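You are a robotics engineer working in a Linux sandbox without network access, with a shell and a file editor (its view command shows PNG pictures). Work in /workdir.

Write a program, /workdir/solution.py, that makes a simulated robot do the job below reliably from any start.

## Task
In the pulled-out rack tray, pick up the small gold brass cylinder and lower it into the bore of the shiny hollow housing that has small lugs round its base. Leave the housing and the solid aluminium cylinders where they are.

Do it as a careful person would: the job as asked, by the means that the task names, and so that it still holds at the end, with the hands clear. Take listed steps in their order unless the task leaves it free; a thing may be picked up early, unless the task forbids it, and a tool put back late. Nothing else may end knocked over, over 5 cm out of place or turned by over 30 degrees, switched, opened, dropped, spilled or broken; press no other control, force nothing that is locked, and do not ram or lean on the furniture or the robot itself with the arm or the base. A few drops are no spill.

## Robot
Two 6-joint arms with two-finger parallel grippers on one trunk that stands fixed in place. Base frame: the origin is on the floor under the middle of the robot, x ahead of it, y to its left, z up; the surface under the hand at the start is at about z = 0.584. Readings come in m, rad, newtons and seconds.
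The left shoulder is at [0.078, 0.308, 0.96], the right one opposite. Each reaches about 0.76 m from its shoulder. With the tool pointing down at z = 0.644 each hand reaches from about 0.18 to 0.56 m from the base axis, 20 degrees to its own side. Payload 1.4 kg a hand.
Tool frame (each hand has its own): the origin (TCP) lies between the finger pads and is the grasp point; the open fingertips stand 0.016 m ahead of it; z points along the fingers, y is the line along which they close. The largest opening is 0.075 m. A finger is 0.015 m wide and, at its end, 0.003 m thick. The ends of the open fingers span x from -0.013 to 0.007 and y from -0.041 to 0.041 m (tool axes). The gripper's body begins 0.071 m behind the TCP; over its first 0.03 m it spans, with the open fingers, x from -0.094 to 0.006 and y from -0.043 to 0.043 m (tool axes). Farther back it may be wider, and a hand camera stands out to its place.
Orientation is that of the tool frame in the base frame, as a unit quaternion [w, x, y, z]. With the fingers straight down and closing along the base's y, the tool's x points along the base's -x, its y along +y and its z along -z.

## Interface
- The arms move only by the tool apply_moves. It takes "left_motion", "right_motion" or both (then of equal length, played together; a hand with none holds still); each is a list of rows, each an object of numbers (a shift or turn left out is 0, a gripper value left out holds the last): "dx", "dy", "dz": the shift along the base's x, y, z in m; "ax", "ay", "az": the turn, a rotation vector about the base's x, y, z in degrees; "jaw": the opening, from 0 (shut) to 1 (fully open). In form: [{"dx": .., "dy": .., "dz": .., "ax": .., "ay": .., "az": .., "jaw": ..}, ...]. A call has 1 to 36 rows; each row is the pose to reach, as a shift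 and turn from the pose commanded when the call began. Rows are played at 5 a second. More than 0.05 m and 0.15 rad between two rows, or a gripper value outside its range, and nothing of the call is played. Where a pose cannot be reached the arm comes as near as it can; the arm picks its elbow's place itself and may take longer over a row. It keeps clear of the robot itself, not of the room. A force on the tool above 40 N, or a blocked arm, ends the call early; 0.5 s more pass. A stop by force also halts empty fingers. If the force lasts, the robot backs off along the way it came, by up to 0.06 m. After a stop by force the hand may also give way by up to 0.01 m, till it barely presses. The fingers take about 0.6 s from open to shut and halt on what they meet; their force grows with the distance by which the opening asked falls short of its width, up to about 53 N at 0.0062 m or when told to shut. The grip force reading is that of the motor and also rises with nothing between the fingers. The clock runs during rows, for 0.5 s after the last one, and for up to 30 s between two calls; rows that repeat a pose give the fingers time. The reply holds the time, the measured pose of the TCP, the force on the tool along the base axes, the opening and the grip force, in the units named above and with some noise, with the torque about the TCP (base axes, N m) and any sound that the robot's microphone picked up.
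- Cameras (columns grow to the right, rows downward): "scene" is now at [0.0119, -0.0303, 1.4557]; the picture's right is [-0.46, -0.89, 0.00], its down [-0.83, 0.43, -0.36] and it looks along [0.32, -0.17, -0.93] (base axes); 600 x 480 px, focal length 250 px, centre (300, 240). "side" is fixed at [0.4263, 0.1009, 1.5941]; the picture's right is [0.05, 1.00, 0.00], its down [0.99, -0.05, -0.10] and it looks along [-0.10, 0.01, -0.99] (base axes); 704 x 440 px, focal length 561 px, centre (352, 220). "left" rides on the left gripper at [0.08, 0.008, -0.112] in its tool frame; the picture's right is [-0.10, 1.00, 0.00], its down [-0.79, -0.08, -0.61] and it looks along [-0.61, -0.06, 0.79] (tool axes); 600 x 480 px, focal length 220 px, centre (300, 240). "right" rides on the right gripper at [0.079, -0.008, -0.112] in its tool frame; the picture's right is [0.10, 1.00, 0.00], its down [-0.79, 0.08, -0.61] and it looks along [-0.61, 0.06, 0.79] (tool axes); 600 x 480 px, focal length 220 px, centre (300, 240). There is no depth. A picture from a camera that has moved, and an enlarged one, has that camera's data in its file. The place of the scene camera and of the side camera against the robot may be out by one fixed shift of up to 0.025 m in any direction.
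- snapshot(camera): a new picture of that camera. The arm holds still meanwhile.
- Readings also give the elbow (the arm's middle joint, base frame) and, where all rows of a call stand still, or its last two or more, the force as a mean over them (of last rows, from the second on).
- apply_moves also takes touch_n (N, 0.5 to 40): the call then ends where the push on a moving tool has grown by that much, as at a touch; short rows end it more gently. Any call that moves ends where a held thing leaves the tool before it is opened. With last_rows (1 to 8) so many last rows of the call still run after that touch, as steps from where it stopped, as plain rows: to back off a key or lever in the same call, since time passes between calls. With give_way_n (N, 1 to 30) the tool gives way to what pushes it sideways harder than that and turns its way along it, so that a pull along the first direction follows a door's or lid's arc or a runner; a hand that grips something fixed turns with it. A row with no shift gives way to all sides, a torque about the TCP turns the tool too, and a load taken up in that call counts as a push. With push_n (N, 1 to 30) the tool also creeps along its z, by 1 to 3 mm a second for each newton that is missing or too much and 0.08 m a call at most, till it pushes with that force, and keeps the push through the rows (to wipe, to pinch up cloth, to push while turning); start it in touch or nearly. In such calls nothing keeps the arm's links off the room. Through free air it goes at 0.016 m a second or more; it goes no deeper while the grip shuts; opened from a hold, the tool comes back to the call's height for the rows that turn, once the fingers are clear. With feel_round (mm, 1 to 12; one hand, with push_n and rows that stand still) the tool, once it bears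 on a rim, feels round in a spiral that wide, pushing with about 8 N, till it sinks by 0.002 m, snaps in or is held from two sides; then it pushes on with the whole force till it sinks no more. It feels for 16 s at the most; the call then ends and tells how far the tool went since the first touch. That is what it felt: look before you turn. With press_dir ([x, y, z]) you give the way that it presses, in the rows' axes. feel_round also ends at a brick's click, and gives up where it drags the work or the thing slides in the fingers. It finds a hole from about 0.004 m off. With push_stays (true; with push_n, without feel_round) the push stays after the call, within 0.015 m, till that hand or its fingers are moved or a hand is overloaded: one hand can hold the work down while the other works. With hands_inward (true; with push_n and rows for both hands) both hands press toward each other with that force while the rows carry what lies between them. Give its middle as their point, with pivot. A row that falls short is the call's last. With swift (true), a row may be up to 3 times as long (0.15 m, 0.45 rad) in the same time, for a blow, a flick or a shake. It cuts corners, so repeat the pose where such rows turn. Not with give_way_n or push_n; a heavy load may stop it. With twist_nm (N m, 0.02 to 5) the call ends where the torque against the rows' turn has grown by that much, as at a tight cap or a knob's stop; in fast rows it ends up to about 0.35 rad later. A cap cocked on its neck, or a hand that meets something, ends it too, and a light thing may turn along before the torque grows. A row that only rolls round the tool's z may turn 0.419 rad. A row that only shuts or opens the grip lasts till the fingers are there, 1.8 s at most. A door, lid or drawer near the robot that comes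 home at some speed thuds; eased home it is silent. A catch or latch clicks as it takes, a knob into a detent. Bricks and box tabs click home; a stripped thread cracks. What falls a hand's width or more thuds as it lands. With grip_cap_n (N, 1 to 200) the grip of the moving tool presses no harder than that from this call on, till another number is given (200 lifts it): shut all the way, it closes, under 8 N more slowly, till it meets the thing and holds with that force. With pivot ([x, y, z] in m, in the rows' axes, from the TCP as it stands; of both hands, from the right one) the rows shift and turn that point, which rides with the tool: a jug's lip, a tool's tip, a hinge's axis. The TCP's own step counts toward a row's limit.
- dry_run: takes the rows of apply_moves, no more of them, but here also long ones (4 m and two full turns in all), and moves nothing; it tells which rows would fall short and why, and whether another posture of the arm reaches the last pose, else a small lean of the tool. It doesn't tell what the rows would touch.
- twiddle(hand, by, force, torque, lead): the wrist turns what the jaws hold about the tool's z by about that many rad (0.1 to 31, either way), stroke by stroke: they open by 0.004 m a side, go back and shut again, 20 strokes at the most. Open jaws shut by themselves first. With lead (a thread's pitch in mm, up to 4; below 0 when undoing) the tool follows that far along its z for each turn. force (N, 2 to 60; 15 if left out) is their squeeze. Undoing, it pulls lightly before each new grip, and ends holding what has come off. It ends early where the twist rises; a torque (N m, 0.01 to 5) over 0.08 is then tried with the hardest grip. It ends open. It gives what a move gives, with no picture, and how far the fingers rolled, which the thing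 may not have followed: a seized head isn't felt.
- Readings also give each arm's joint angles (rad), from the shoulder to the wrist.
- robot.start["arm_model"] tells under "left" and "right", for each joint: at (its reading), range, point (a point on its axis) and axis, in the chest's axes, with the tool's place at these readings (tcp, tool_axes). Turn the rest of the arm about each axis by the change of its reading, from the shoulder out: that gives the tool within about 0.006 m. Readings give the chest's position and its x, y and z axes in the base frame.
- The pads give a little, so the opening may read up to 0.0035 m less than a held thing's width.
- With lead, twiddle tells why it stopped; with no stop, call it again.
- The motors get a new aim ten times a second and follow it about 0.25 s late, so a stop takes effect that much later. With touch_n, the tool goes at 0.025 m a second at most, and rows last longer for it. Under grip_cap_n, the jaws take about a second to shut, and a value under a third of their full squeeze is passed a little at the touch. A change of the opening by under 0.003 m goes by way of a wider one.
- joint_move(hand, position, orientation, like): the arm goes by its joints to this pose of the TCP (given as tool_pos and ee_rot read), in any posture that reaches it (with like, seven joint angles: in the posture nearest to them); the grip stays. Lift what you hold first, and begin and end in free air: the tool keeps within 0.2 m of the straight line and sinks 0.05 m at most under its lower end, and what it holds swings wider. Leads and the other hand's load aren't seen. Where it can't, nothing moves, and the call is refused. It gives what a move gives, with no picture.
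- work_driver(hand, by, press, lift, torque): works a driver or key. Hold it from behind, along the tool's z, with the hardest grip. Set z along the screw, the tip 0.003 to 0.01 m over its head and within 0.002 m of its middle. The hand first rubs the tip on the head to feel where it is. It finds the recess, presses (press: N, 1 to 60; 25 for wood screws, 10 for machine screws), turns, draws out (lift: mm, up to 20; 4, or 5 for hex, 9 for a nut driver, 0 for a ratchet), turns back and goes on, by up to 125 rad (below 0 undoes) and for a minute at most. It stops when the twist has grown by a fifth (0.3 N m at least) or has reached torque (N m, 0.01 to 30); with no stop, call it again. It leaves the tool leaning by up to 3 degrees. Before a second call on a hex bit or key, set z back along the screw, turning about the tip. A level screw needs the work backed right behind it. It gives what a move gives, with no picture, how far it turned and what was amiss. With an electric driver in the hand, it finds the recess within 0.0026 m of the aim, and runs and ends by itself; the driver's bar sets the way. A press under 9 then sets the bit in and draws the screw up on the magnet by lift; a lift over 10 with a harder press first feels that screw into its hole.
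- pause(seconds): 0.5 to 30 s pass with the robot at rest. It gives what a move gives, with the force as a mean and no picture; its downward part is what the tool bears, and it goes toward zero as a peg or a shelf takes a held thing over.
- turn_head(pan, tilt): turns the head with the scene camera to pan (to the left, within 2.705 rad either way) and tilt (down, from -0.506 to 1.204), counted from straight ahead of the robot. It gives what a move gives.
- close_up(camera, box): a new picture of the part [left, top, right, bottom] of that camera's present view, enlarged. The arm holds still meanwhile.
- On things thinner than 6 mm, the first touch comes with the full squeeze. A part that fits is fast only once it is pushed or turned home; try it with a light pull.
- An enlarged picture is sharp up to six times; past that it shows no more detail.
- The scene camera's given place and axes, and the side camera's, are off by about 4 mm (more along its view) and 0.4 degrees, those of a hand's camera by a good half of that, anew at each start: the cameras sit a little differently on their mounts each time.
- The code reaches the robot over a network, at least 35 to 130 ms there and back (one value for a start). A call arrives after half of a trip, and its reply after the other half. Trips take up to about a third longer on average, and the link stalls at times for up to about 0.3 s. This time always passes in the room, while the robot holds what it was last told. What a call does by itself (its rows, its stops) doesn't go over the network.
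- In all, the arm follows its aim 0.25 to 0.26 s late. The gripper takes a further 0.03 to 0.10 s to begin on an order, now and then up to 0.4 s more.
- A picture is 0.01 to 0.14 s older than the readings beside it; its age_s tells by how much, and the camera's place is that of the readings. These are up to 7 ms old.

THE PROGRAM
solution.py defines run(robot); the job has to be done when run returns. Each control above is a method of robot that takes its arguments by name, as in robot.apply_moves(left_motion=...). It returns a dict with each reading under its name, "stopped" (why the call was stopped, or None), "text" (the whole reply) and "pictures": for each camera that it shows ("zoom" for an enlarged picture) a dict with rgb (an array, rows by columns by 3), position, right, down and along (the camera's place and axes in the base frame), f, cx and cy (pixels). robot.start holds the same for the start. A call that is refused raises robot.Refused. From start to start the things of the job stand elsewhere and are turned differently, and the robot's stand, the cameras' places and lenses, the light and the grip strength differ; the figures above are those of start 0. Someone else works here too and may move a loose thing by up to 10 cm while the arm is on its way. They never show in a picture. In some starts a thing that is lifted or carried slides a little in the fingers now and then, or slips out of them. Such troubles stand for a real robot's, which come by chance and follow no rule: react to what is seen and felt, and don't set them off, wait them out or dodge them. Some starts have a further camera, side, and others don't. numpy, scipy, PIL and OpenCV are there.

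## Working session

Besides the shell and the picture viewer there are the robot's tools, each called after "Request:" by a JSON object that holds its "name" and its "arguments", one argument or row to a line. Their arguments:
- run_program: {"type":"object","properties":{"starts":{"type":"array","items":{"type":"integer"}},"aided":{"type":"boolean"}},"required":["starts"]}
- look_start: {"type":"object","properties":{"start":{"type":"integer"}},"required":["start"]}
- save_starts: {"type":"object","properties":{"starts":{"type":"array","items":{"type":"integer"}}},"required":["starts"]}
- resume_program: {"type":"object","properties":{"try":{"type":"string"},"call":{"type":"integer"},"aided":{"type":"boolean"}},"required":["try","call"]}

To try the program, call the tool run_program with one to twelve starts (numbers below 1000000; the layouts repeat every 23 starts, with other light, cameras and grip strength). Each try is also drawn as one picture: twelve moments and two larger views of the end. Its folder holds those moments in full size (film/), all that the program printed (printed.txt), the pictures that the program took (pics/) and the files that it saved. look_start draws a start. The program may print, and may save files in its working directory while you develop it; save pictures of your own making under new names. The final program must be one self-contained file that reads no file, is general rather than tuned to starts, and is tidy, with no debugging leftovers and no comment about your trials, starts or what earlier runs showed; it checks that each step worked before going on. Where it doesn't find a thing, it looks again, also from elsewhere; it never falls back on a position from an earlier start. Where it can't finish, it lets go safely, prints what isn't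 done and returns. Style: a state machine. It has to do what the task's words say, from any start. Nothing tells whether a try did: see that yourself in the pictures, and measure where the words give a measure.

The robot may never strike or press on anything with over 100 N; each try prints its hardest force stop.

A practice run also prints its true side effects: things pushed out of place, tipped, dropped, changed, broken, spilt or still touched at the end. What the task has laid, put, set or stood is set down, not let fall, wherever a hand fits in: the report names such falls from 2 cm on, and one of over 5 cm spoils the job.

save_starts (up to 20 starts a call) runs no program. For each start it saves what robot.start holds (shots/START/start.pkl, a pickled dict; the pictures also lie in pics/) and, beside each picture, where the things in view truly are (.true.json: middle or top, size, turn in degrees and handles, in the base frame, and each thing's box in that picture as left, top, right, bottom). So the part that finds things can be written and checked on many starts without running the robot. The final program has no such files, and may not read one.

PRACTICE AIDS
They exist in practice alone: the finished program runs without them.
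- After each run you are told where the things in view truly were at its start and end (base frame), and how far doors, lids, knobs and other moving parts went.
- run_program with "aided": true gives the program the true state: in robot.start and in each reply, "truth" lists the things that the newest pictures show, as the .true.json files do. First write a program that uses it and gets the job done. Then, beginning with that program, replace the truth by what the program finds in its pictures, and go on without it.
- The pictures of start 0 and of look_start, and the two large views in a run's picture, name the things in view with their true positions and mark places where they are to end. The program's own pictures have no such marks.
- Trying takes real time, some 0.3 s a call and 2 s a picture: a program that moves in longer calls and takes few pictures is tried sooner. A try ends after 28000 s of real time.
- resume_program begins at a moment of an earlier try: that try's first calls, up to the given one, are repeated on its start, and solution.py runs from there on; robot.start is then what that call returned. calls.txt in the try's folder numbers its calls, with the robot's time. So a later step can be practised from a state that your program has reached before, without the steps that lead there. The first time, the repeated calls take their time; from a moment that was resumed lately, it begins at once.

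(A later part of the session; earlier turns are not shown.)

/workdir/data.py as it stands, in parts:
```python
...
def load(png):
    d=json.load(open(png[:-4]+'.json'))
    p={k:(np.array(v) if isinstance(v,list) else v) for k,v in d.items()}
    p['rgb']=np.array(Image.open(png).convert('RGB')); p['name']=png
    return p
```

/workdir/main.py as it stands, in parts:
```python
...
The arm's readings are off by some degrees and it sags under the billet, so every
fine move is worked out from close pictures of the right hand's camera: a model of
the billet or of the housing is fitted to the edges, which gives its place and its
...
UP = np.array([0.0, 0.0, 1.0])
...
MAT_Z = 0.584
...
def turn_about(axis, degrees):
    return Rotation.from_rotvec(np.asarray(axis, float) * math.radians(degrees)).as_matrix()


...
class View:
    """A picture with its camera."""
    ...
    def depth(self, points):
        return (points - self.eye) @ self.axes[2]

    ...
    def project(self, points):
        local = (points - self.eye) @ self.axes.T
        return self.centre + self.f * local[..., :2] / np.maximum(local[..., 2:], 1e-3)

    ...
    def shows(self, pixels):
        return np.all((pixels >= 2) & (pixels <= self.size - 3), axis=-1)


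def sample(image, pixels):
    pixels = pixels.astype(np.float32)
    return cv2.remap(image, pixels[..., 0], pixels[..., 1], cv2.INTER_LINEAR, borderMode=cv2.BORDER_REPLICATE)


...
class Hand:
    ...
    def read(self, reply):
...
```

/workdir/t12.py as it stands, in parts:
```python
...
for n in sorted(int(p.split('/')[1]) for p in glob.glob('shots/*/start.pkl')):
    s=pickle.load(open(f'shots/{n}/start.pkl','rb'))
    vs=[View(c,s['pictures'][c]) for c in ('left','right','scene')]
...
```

```bash
cd /workdir; cat > t13.py <<'E'
import pickle,numpy as np,cv2
from main import *
CELL=0.004
xs=np.arange(0.0,1.3,CELL); ys=np.arange(-0.9,0.5,CELL)
cells=np.stack(np.broadcast_arrays(xs[:,None],ys[None,:],MAT_Z),-1)
rows=[]
for c in ('scene','right','left'):
    ims=[]
    for n in [10,11,15,19,24]:
        s=pickle.load(open(f'shots/{n}/start.pkl','rb'))
        v=View(c,s['pictures'][c]); px=v.project(cells)
        im=(sample(v.rgb,px)*(v.shows(px)&(v.depth(cells)>0.05))[...,None]*1.4).clip(0,255).astype(np.uint8)
        im=np.ascontiguousarray(im[::-1,::-1,::-1]); cv2.putText(im,str(n),(5,20),0,0.7,(255,255,255),2); ims.append(im)
    rows.append(np.hstack(ims))
cv2.imwrite('v/m.png',np.vstack(rows))
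E
python3 t13.py
```

```text
(no output)
```

View /workdir/v/m.png

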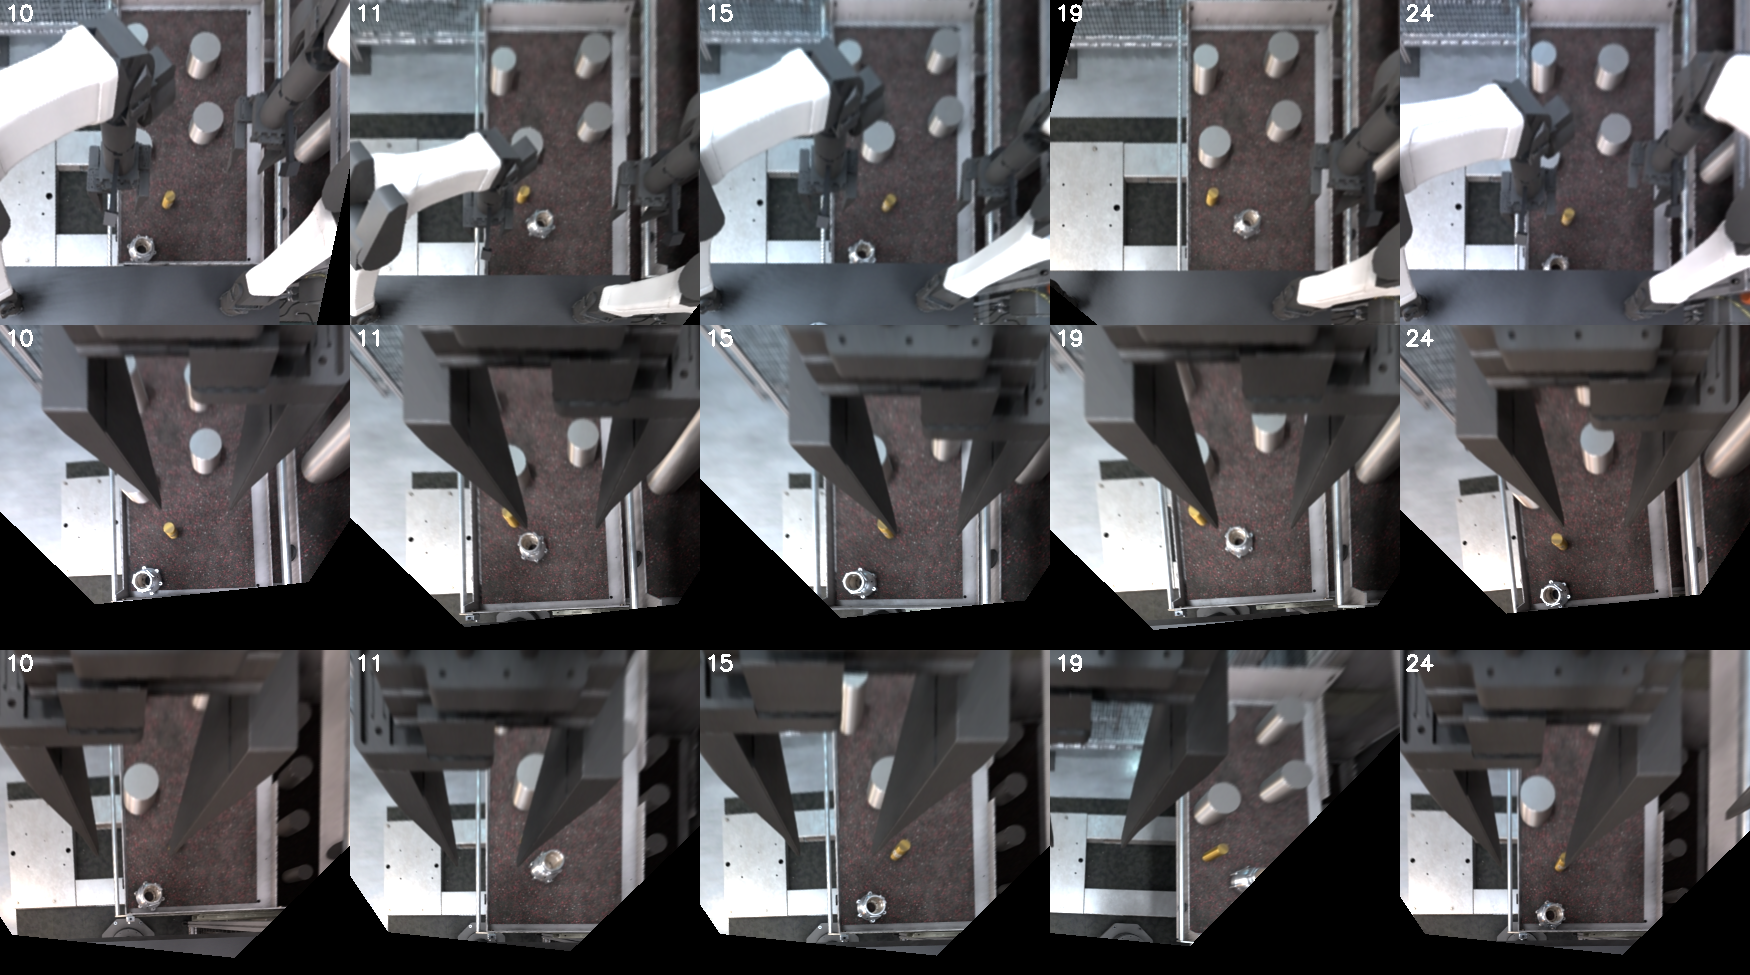

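```bash
cd /workdir; cat > t12.py <<'E'
import pickle,glob,json,numpy as np,cv2,time,math,sys
import main as M
from main import *
MAT_HALF=np.array([0.51,0.25])
def mat_votes(view, points):
    red, green, blue = cv2.split(np.log(cv2.GaussianBlur(view.rgb,(0,0),1.5) + 20))
    hue = red - green
    hue = hue - np.percentile(hue, 35)
    reddish = (hue > 0.04) & (hue < 0.25) & (view.light < np.log(140))
    px=view.project(points); ok=view.shows(px)&(view.depth(points)>0.05)
    if view.camera != 'scene': ok &= px[...,1] < 0.42*view.size[1]
    return ok*(sample(reddish.astype(np.float32),px)-0.4)
def grid(middle, half, step, frame=np.eye(3)):
    ticks = np.arange(-round(half/step), round(half/step)+1)*step
    return middle + ticks[:, None, None] * frame[:, 0] + ticks[None, :, None] * frame[:, 1]
def find_tray(views):
    cells=grid(np.array([0.5,0,MAT_Z]),1.0,0.01)
    votes=sum(mat_votes(v,cells) for v in views)
    offs=grid(np.zeros(3),0.62,0.01)
    fits=[]
    for yaw in range(-90,90,2):
        axes=turn_about(UP,yaw).T[:2]
        out=np.max(np.abs(offs@axes.T)-MAT_HALF,axis=2)
        kernel=np.interp(out,[-0.01,0.01,0.04,0.05],[1,-1,-1,0])
        score=cv2.filter2D(votes,-1,kernel,borderType=cv2.BORDER_CONSTANT)
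        k=np.unravel_index(np.argmax(score),score.shape)
        fits.append((score[k]*1e-4,yaw,cells[k]))
    fits.sort(key=lambda f:-f[0])
    other=next(f for f in fits if 30<(f[1]-fits[0][1])%180<150)
    return fits[0],other[0],votes
ims=[]
for n in sorted(int(p.split('/')[1]) for p in glob.glob('shots/*/start.pkl')):
    s=pickle.load(open(f'shots/{n}/start.pkl','rb'))
    vs=[View(c,s['pictures'][c]) for c in ('left','right','scene')]
    t=time.time(); (sc,yaw,mid),o,votes=find_tray(vs); t=time.time()-t
    (s2,y2,m2),o2,_=find_tray(vs[2:])
    R=turn_about(UP,-45 if n%23==14 else 0)
    a=turn_about(UP,yaw)[:,0]; near=R@(mid-0.3*a); near2=R@(m2-0.3*turn_about(UP,y2)[:,0])
    print(n,'%.2f (%.2f)'%(sc,o),yaw,np.round(near[:2],2),'| %.2f (%.2f)'%(s2,o2),y2,np.round(near2[:2],2))
    im=np.ascontiguousarray((128+70*votes).clip(0,255).astype(np.uint8)[::-1,::-1]); cv2.putText(im,str(n),(5,20),0,0.6,255,2); ims.append(im)
ims=ims[:32]
cv2.imwrite('v/m.png',np.vstack([np.hstack(ims[i:i+8]) for i in (0,8,16,24)]))
E
python3 t12.py
```

```text
0 0.30 (0.26) 0 [ 0.42 -0.23] | 0.22 (0.17) 0 [ 0.43 -0.23]
1 0.35 (0.31) 0 [ 0.42 -0.24] | 0.21 (0.16) 0 [ 0.42 -0.23]
2 0.34 (0.28) 0 [ 0.41 -0.24] | 0.22 (0.15) 0 [ 0.42 -0.24]
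3 0.34 (0.28) 0 [ 0.44 -0.25] | 0.22 (0.16) 0 [ 0.43 -0.26]
4 0.32 (0.27) 0 [ 0.4  -0.23] | 0.22 (0.16) 0 [ 0.42 -0.23]
5 0.30 (0.26) -2 [ 0.39 -0.24] | 0.20 (0.15) 0 [ 0.43 -0.25]
6 0.38 (0.35) 0 [ 0.4  -0.25] | 0.23 (0.20) 0 [ 0.44 -0.25]
7 0.32 (0.25) 0 [ 0.47 -0.23] | 0.22 (0.14) 0 [ 0.43 -0.22]
8 0.29 (0.26) 0 [ 0.4  -0.26] | 0.18 (0.17) 0 [ 0.4  -0.27]
9 0.33 (0.32) 0 [ 0.43 -0.26] | 0.20 (0.19) -6 [ 0.44 -0.27]
10 0.32 (0.27) 0 [ 0.45 -0.24] | 0.21 (0.16) 0 [ 0.44 -0.24]
11 0.35 (0.31) 0 [ 0.4 -0.3] | 0.22 (0.17) 0 [ 0.36 -0.3 ]
12 0.34 (0.23) 0 [ 0.43 -0.3 ] | 0.24 (0.15) 0 [ 0.46 -0.3 ]
13 0.34 (0.30) 0 [ 0.41 -0.25] | 0.20 (0.17) 0 [ 0.46 -0.25]
14 0.26 (0.20) 46 [ 0.41 -0.23] | 0.16 (0.12) 46 [ 0.35 -0.23]
15 0.31 (0.27) 2 [ 0.41 -0.29] | 0.22 (0.17) 0 [ 0.46 -0.28]
16 0.37 (0.32) 0 [ 0.42 -0.25] | 0.24 (0.18) 0 [ 0.42 -0.25]
17 0.33 (0.23) 0 [ 0.37 -0.27] | 0.23 (0.16) 0 [ 0.43 -0.27]
18 0.35 (0.28) 0 [ 0.38 -0.31] | 0.21 (0.14) 0 [ 0.44 -0.31]
19 0.34 (0.28) 0 [ 0.42 -0.31] | 0.25 (0.17) 0 [ 0.43 -0.31]
20 0.31 (0.22) 0 [ 0.45 -0.26] | 0.23 (0.16) 0 [ 0.45 -0.26]
21 0.35 (0.25) 0 [ 0.41 -0.25] | 0.24 (0.15) 0 [ 0.4  -0.25]
22 0.30 (0.23) 0 [ 0.38 -0.3 ] | 0.19 (0.14) 0 [ 0.44 -0.3 ]
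23 0.35 (0.28) 0 [ 0.42 -0.25] | 0.24 (0.18) 0 [ 0.42 -0.26]
24 0.32 (0.29) -2 [ 0.42 -0.26] | 0.20 (0.18) 0 [ 0.43 -0.27]
27 0.32 (0.28) 0 [ 0.37 -0.23] | 0.20 (0.15) 0 [ 0.43 -0.23]
33 0.35 (0.26) 0 [ 0.46 -0.27] | 0.24 (0.17) 0 [ 0.45 -0.27]
37 0.25 (0.20) 44 [ 0.39 -0.24] | 0.17 (0.13) 46 [ 0.39 -0.25]
46 0.35 (0.32) 0 [ 0.41 -0.25] | 0.23 (0.20) 0 [ 0.41 -0.25]
60 0.27 (0.24) 44 [ 0.4  -0.24] | 0.18 (0.16) 44 [ 0.38 -0.25]
69 0.38 (0.31) 0 [ 0.41 -0.25] | 0.26 (0.20) 0 [ 0.41 -0.25]
83 0.29 (0.25) 44 [ 0.39 -0.24] | 0.19 (0.16) 46 [ 0.52 -0.26]
106 0.29 (0.23) 44 [ 0.4  -0.24] | 0.19 (0.15) 46 [ 0.39 -0.26]
129 0.33 (0.26) 42 [ 0.41 -0.24] | 0.23 (0.16) 44 [ 0.47 -0.26]
152 0.30 (0.21) 44 [ 0.41 -0.24] | 0.18 (0.12) 44 [ 0.41 -0.24]
175 0.24 (0.21) 44 [ 0.38 -0.25] | 0.15 (0.13) 44 [ 0.37 -0.26]
198 0.29 (0.25) 44 [ 0.4  -0.24] | 0.18 (0.16) 44 [ 0.39 -0.25]
221 0.29 (0.20) 44 [ 0.4  -0.24] | 0.19 (0.12) 44 [ 0.4  -0.24]
```

View /workdir/v/m.png

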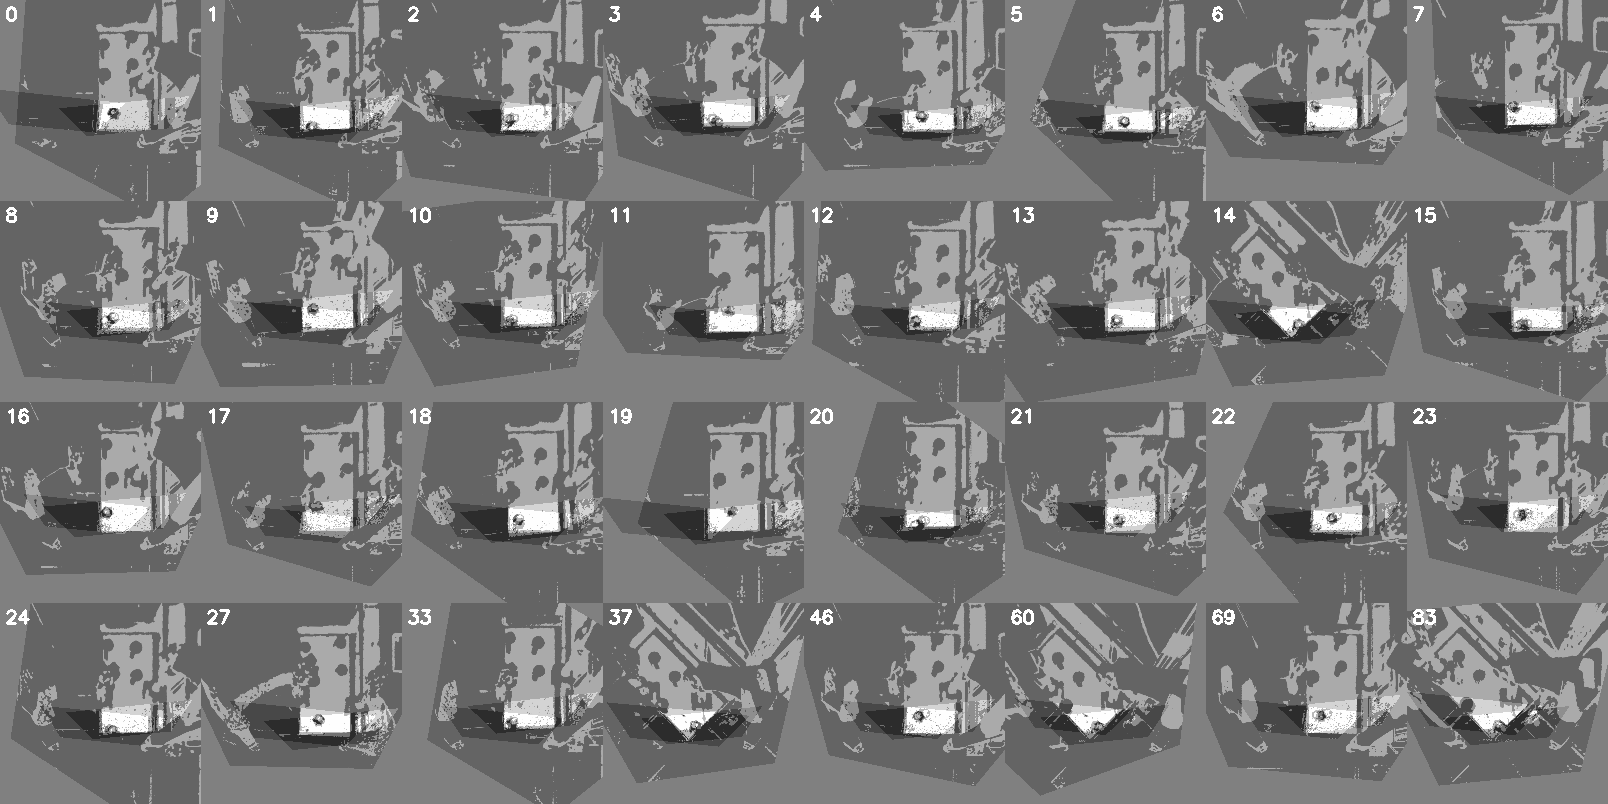

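```bash
cd /workdir; python3 - <<'E'
s=open('t12.py').read()
s=s.replace("""    px=view.project(points)""","""    r,g,b = cv2.split(np.log(view.rgb + 20)); h = r - np.maximum(g, b) - np.maximum(g - b, 0)
    fl = cv2.GaussianBlur(np.minimum(np.abs(h - cv2.GaussianBlur(h, (0, 0), 2.5)), 0.035),(0,0),2.5) > 0.012
    reddish = {'both': reddish & fl, 'mean': (1.0*reddish + fl)/2, 'red': reddish}[sys.argv[1]]
    px=view.project(points)""")
s=s.replace("range(-90,90,2)","range(-60,61,2)").replace("30<(f[1]-fits[0][1])%180<150","25<(f[1]-fits[0][1])%180<155")
s=s.replace("    print(n,'%.2f","    rows.append((n,sc,o,yaw-(45 if n%23==14 else 0),near[0]-(0.45 if n%23 in (3,7,10,20) else 0.4),near[1]+(0.306 if n%23 in (11,12,15,18,19,22) else 0.256),s2,o2,y2-(45 if n%23==14 else 0)))\n    0 and print(n,'%.2f").replace("ims=[]","ims=[];rows=[]")
s+="""
rows=np.array(rows); np.set_printoptions(precision=3,suppress=True)
print(sys.argv[1],'score',rows[:,1].min(),'margin min/median',(rows[:,1]-rows[:,2]).min(),np.median(rows[:,1]-rows[:,2]),'yaw,x,y err max',np.abs(rows[:,3:6]).max(0),'mean',rows[:,3:6].mean(0),'scene only',rows[:,6].min(),(rows[:,6]-rows[:,7]).min(),np.abs(rows[:,8]).max())
"""
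open('t12.py','w').write(s)
E
for m in red mean both; do python3 t12.py $m; done
```

```text
red score 0.23760250210762024 margin min/median 0.029179483652114868 0.08260546624660492 yaw,x,y err max [3.    0.03  0.026] mean [-0.316  0.004  0.009] scene only 0.1455298215150833 0.010590478777885437 6.0
mean score 0.20144984126091003 margin min/median 0.012082204222679138 0.06958536803722382 yaw,x,y err max [3.    0.02  0.028] mean [-0.632  0.003  0.008] scene only 0.11121460795402527 0.003951042890548706 35.0
both score 0.15181560814380646 margin min/median 0.004789337515830994 0.06303626298904419 yaw,x,y err max [3.    0.02  0.026] mean [-0.316  0.004  0.006] scene only 0.057188596576452255 0.0010881945490837097 37.0
```

Request:
{"name": "save_starts", "arguments": {
  "starts": [244,267,290,313,336,359,382,405,428,451,474,497,520,543]
}}

```text
shots/244: start.pkl, pics/000_scene.true.json, pics/000_right.true.json, pics/000_left.true.json, pics/000_side.true.json
shots/267: start.pkl, pics/000_scene.true.json, pics/000_right.true.json, pics/000_left.true.json, pics/000_side.true.json
shots/290: start.pkl, pics/000_scene.true.json, pics/000_right.true.json, pics/000_left.true.json, pics/000_side.true.json
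shots/313: start.pkl, pics/000_scene.true.json, pics/000_right.true.json, pics/000_left.true.json, pics/000_side.true.json
shots/336: start.pkl, pics/000_scene.true.json, pics/000_right.true.json, pics/000_left.true.json, pics/000_side.true.json
shots/359: start.pkl, pics/000_scene.true.json, pics/000_right.true.json, pics/000_left.true.json, pics/000_side.true.json
shots/382: start.pkl, pics/000_scene.true.json, pics/000_right.true.json, pics/000_left.true.json, pics/000_side.true.json
shots/405: start.pkl, pics/000_scene.true.json, pics/000_right.true.json, pics/000_left.true.json, pics/000_side.true.json
shots/428: start.pkl, pics/000_scene.true.json, pics/000_right.true.json, pics/000_left.true.json, pics/000_side.true.json
shots/451: start.pkl, pics/000_scene.true.json, pics/000_right.true.json, pics/000_left.true.json, pics/000_side.true.json
shots/474: start.pkl, pics/000_scene.true.json, pics/000_right.true.json, pics/000_left.true.json, pics/000_side.true.json
shots/497: start.pkl, pics/000_scene.true.json, pics/000_right.true.json, pics/000_left.true.json, pics/000_side.true.json
shots/520: start.pkl, pics/000_scene.true.json, pics/000_right.true.json, pics/000_left.true.json, pics/000_side.true.json
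shots/543: start.pkl, pics/000_scene.true.json, pics/000_right.true.json, pics/000_left.true.json, pics/000_side.true.json
```

```bash
cd /workdir; cat > t14.py <<'E'
import pickle,glob,numpy as np,cv2,itertools
from main import *
MAT_HALF=np.array([0.51,0.25])
def grid(middle, half, step, frame=np.eye(3)):
    ticks = np.arange(-round(half/step), round(half/step)+1)*step
    return middle + ticks[:, None, None] * frame[:, 0] + ticks[None, :, None] * frame[:, 1]
cells=grid(np.array([0.5,0,MAT_Z]),1.0,0.01); offs=grid(np.zeros(3),0.62,0.01)
def mat_votes(view, lo, dark, rows, far):
    red, green, blue = cv2.split(np.log(cv2.GaussianBlur(view.rgb,(0,0),1.5) + 20))
    hue = red - green; hue = hue - np.percentile(hue, 35)
    reddish = (hue > lo) & (hue < 0.25) & (red+green+blue < 3*np.log(dark)) & (green - blue - np.median(green-blue) < 0.8*hue)
    px=view.project(cells); ok=view.shows(px)&(view.depth(cells)>0.05)
    v=ok*(sample(reddish.astype(np.float32),px)-0.4)
    if view.camera != 'scene': v=np.where(px[...,1] < rows*view.size[1], v, far*np.maximum(v,0))
    return v
Y=list(range(-60,61,3))
K=[np.interp(np.max(np.abs(offs@turn_about(UP,y)[:,:2])-MAT_HALF,axis=2),[-0.01,0.01,0.04,0.05],[1,-1,-1,0]).astype(np.float32) for y in Y]
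S={n:[View(c,s['pictures'][c]) for c in ('left','right','scene')] for n in sorted(int(p.split('/')[1]) for p in glob.glob('shots/*/start.pkl')) for s in [pickle.load(open(f'shots/{n}/start.pkl','rb'))]}
for par in [(0.04,140,0.42,0),(0.04,140,0.42,1),(0.04,110,0.42,0),(0.055,140,0.42,0),(0.055,140,0.42,1),(0.055,120,0.42,1),(0.07,140,0.42,1)]:
    R=[]
    for n,vs in S.items():
        votes=sum(mat_votes(v,*par) for v in vs).astype(np.float32)
        sc=[cv2.filter2D(votes,-1,k,borderType=cv2.BORDER_CONSTANT)*1e-4 for k in K]; m=np.array([s.max() for s in sc])
        t=45 if n%23==14 else 0; near=np.abs(np.array(Y)-t)<25
        i=np.argmax(np.where(near,m,-9)); mid=cells[np.unravel_index(np.argmax(sc[i]),sc[i].shape)]
        p=turn_about(UP,-t)@(mid-0.3*turn_about(UP,Y[i])[:,0])
        R.append((t,m[i],1-m[~near].max()/m[i],Y[i]-t,p[0]-(0.45 if n%23 in (3,7,10,20) else 0.4),p[1]+(0.306 if n%23 in (11,12,15,18,19,22) else 0.256)))
    R=np.array(R); a=R[:,0]>0
    print(par,'score min %.2f'%R[:,1].min(),'margin turned min/med %.2f %.2f straight %.2f %.2f'%(R[a,2].min(),np.median(R[a,2]),R[~a,2].min(),np.median(R[~a,2])),'err',np.abs(R[:,3:]).max(0).round(3))
E
python3 t14.py
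```

```text
(0.04, 140, 0.42, 0) score min 0.21 margin turned min/med 0.04 0.19 straight 0.09 0.26 err [6.   0.03 0.03]
(0.04, 140, 0.42, 1) score min 0.48 margin turned min/med 0.04 0.13 straight 0.08 0.21 err [3.    0.04  0.026]
(0.04, 110, 0.42, 0) score min 0.21 margin turned min/med 0.08 0.21 straight 0.13 0.29 err [3.   0.03 0.03]
(0.055, 140, 0.42, 0) score min 0.17 margin turned min/med 0.02 0.19 straight 0.15 0.31 err [9.    0.04  0.026]
(0.055, 140, 0.42, 1) score min 0.38 margin turned min/med 0.06 0.16 straight 0.16 0.25 err [3.    0.04  0.026]
(0.055, 120, 0.42, 1) score min 0.39 margin turned min/med 0.06 0.16 straight 0.18 0.25 err [3.    0.03  0.026]
(0.07, 140, 0.42, 1) score min 0.32 margin turned min/med 0.07 0.16 straight 0.18 0.28 err [3.   0.03 0.02]
```

```bash
cd /workdir; python3 - <<'E'
s=open('t14.py').read()
a=s.index('def mat_votes'); b=s.index('Y=list')
s=s[:a]+'''def mat_votes(view, lo, dark, rough, far, black):
    red, green, blue = cv2.split(np.log(cv2.GaussianBlur(view.rgb,(0,0),1.5) + 20))
    hue = red - green; hue = hue - np.percentile(hue, 35)
    k=np.ones((7,7)); ro = cv2.dilate(green,k) - cv2.erode(green,k)
    reddish = (hue > lo) & (hue < 0.25) & (green < np.log(dark)) & (ro < rough) & (green > np.log(black))
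    px=view.project(cells); ok=view.shows(px)&(view.depth(cells)>0.05)
    v=ok*(sample(reddish.astype(np.float32),px)-0.4)
    if view.camera != 'scene': v=np.where(px[...,1] < 0.42*view.size[1], v, far*np.maximum(v,0))
    return v
'''+s[b:]
a=s.index('for par in'); b=s.index('    R=[]')
s=s[:a]+'for par in [(0.05,110,9,0,1),(0.05,110,0.3,0,1),(0.05,110,0.2,0,1),(0.05,110,0.3,1,1),(0.05,110,0.2,1,1),(0.05,110,0.3,0,45),(0.05,110,0.3,1,45),(0.05,110,9,1,45),(0.05,110,9,0,45)]:\n'+s[b:]
open('t14.py','w').write(s)
E
python3 t14.py
```

```text
(0.05, 110, 9, 0, 1) score min 0.19 margin turned min/med 0.03 0.19 straight 0.13 0.31 err [6.    0.04  0.026]
(0.05, 110, 0.3, 0, 1) score min 0.11 margin turned min/med 0.05 0.25 straight 0.18 0.34 err [9.    0.05  0.026]
(0.05, 110, 0.2, 0, 1) score min 0.08 margin turned min/med 0.03 0.27 straight 0.18 0.35 err [9.   0.05 0.02]
(0.05, 110, 0.3, 1, 1) score min 0.31 margin turned min/med 0.11 0.23 straight 0.17 0.24 err [9.    0.04  0.026]
(0.05, 110, 0.2, 1, 1) score min 0.26 margin turned min/med 0.12 0.24 straight 0.17 0.24 err [9.    0.04  0.026]
(0.05, 110, 0.3, 0, 45) score min 0.10 margin turned min/med 0.01 0.21 straight 0.17 0.33 err [9.    0.05  0.026]
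(0.05, 110, 0.3, 1, 45) score min 0.30 margin turned min/med 0.10 0.22 straight 0.17 0.23 err [9.    0.04  0.026]
(0.05, 110, 9, 1, 45) score min 0.41 margin turned min/med 0.08 0.17 straight 0.19 0.25 err [3.    0.04  0.026]
(0.05, 110, 9, 0, 45) score min 0.18 margin turned min/med -0.01 0.15 straight 0.11 0.32 err [24.     0.04   0.026]
```

```bash
cd /workdir; python3 - <<'E'
s=open('t14.py').read()
s=s[:s.index('for par in')]+'''
par=(0.05,110,0.35,1,1); out=[]
for n,vs in S.items():
    votes=sum(mat_votes(v,*par) for v in vs).astype(np.float32)
    sc=[cv2.filter2D(votes,-1,k,borderType=cv2.BORDER_CONSTANT)*1e-4 for k in K]; m=np.array([s.max() for s in sc])
    t=45 if n%23==14 else 0; near=np.abs(np.array(Y)-t)<25
    im=cv2.cvtColor(cv2.resize((100+70*votes).clip(0,255).astype(np.uint8),None,fx=2,fy=2),cv2.COLOR_GRAY2BGR)
    for sel,col in ((near,(0,255,0)),(~near,(0,0,255))):
        i=np.argmax(np.where(sel,m,-9)); mid=cells[np.unravel_index(np.argmax(sc[i]),sc[i].shape)]
        c=mid+np.array([[.51,.25,0],[.51,-.25,0],[-.51,-.25,0],[-.51,.25,0]])@turn_about(UP,Y[i]).T
        cv2.polylines(im,[((c-cells[0,0])[:,1::-1]*200).astype(np.int32)],True,col)
    im=np.ascontiguousarray(im[::-1,::-1]); mg=1-m[~near].max()/m[near].max()
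    cv2.putText(im,'%d %.2f'%(n,mg),(5,20),0,0.6,(255,255,255),2)
    out.append((mg,np.vstack([im,cv2.resize(vs[2].rgb[...,::-1].astype(np.uint8),(402,322))])))
out.sort(key=lambda o:o[0])
cv2.imwrite('v/m.png',np.hstack([o[1] for o in out[:4]]))
'''
open('t15.py','w').write(s)
E
python3 t15.py
```

```text
(no output)
```

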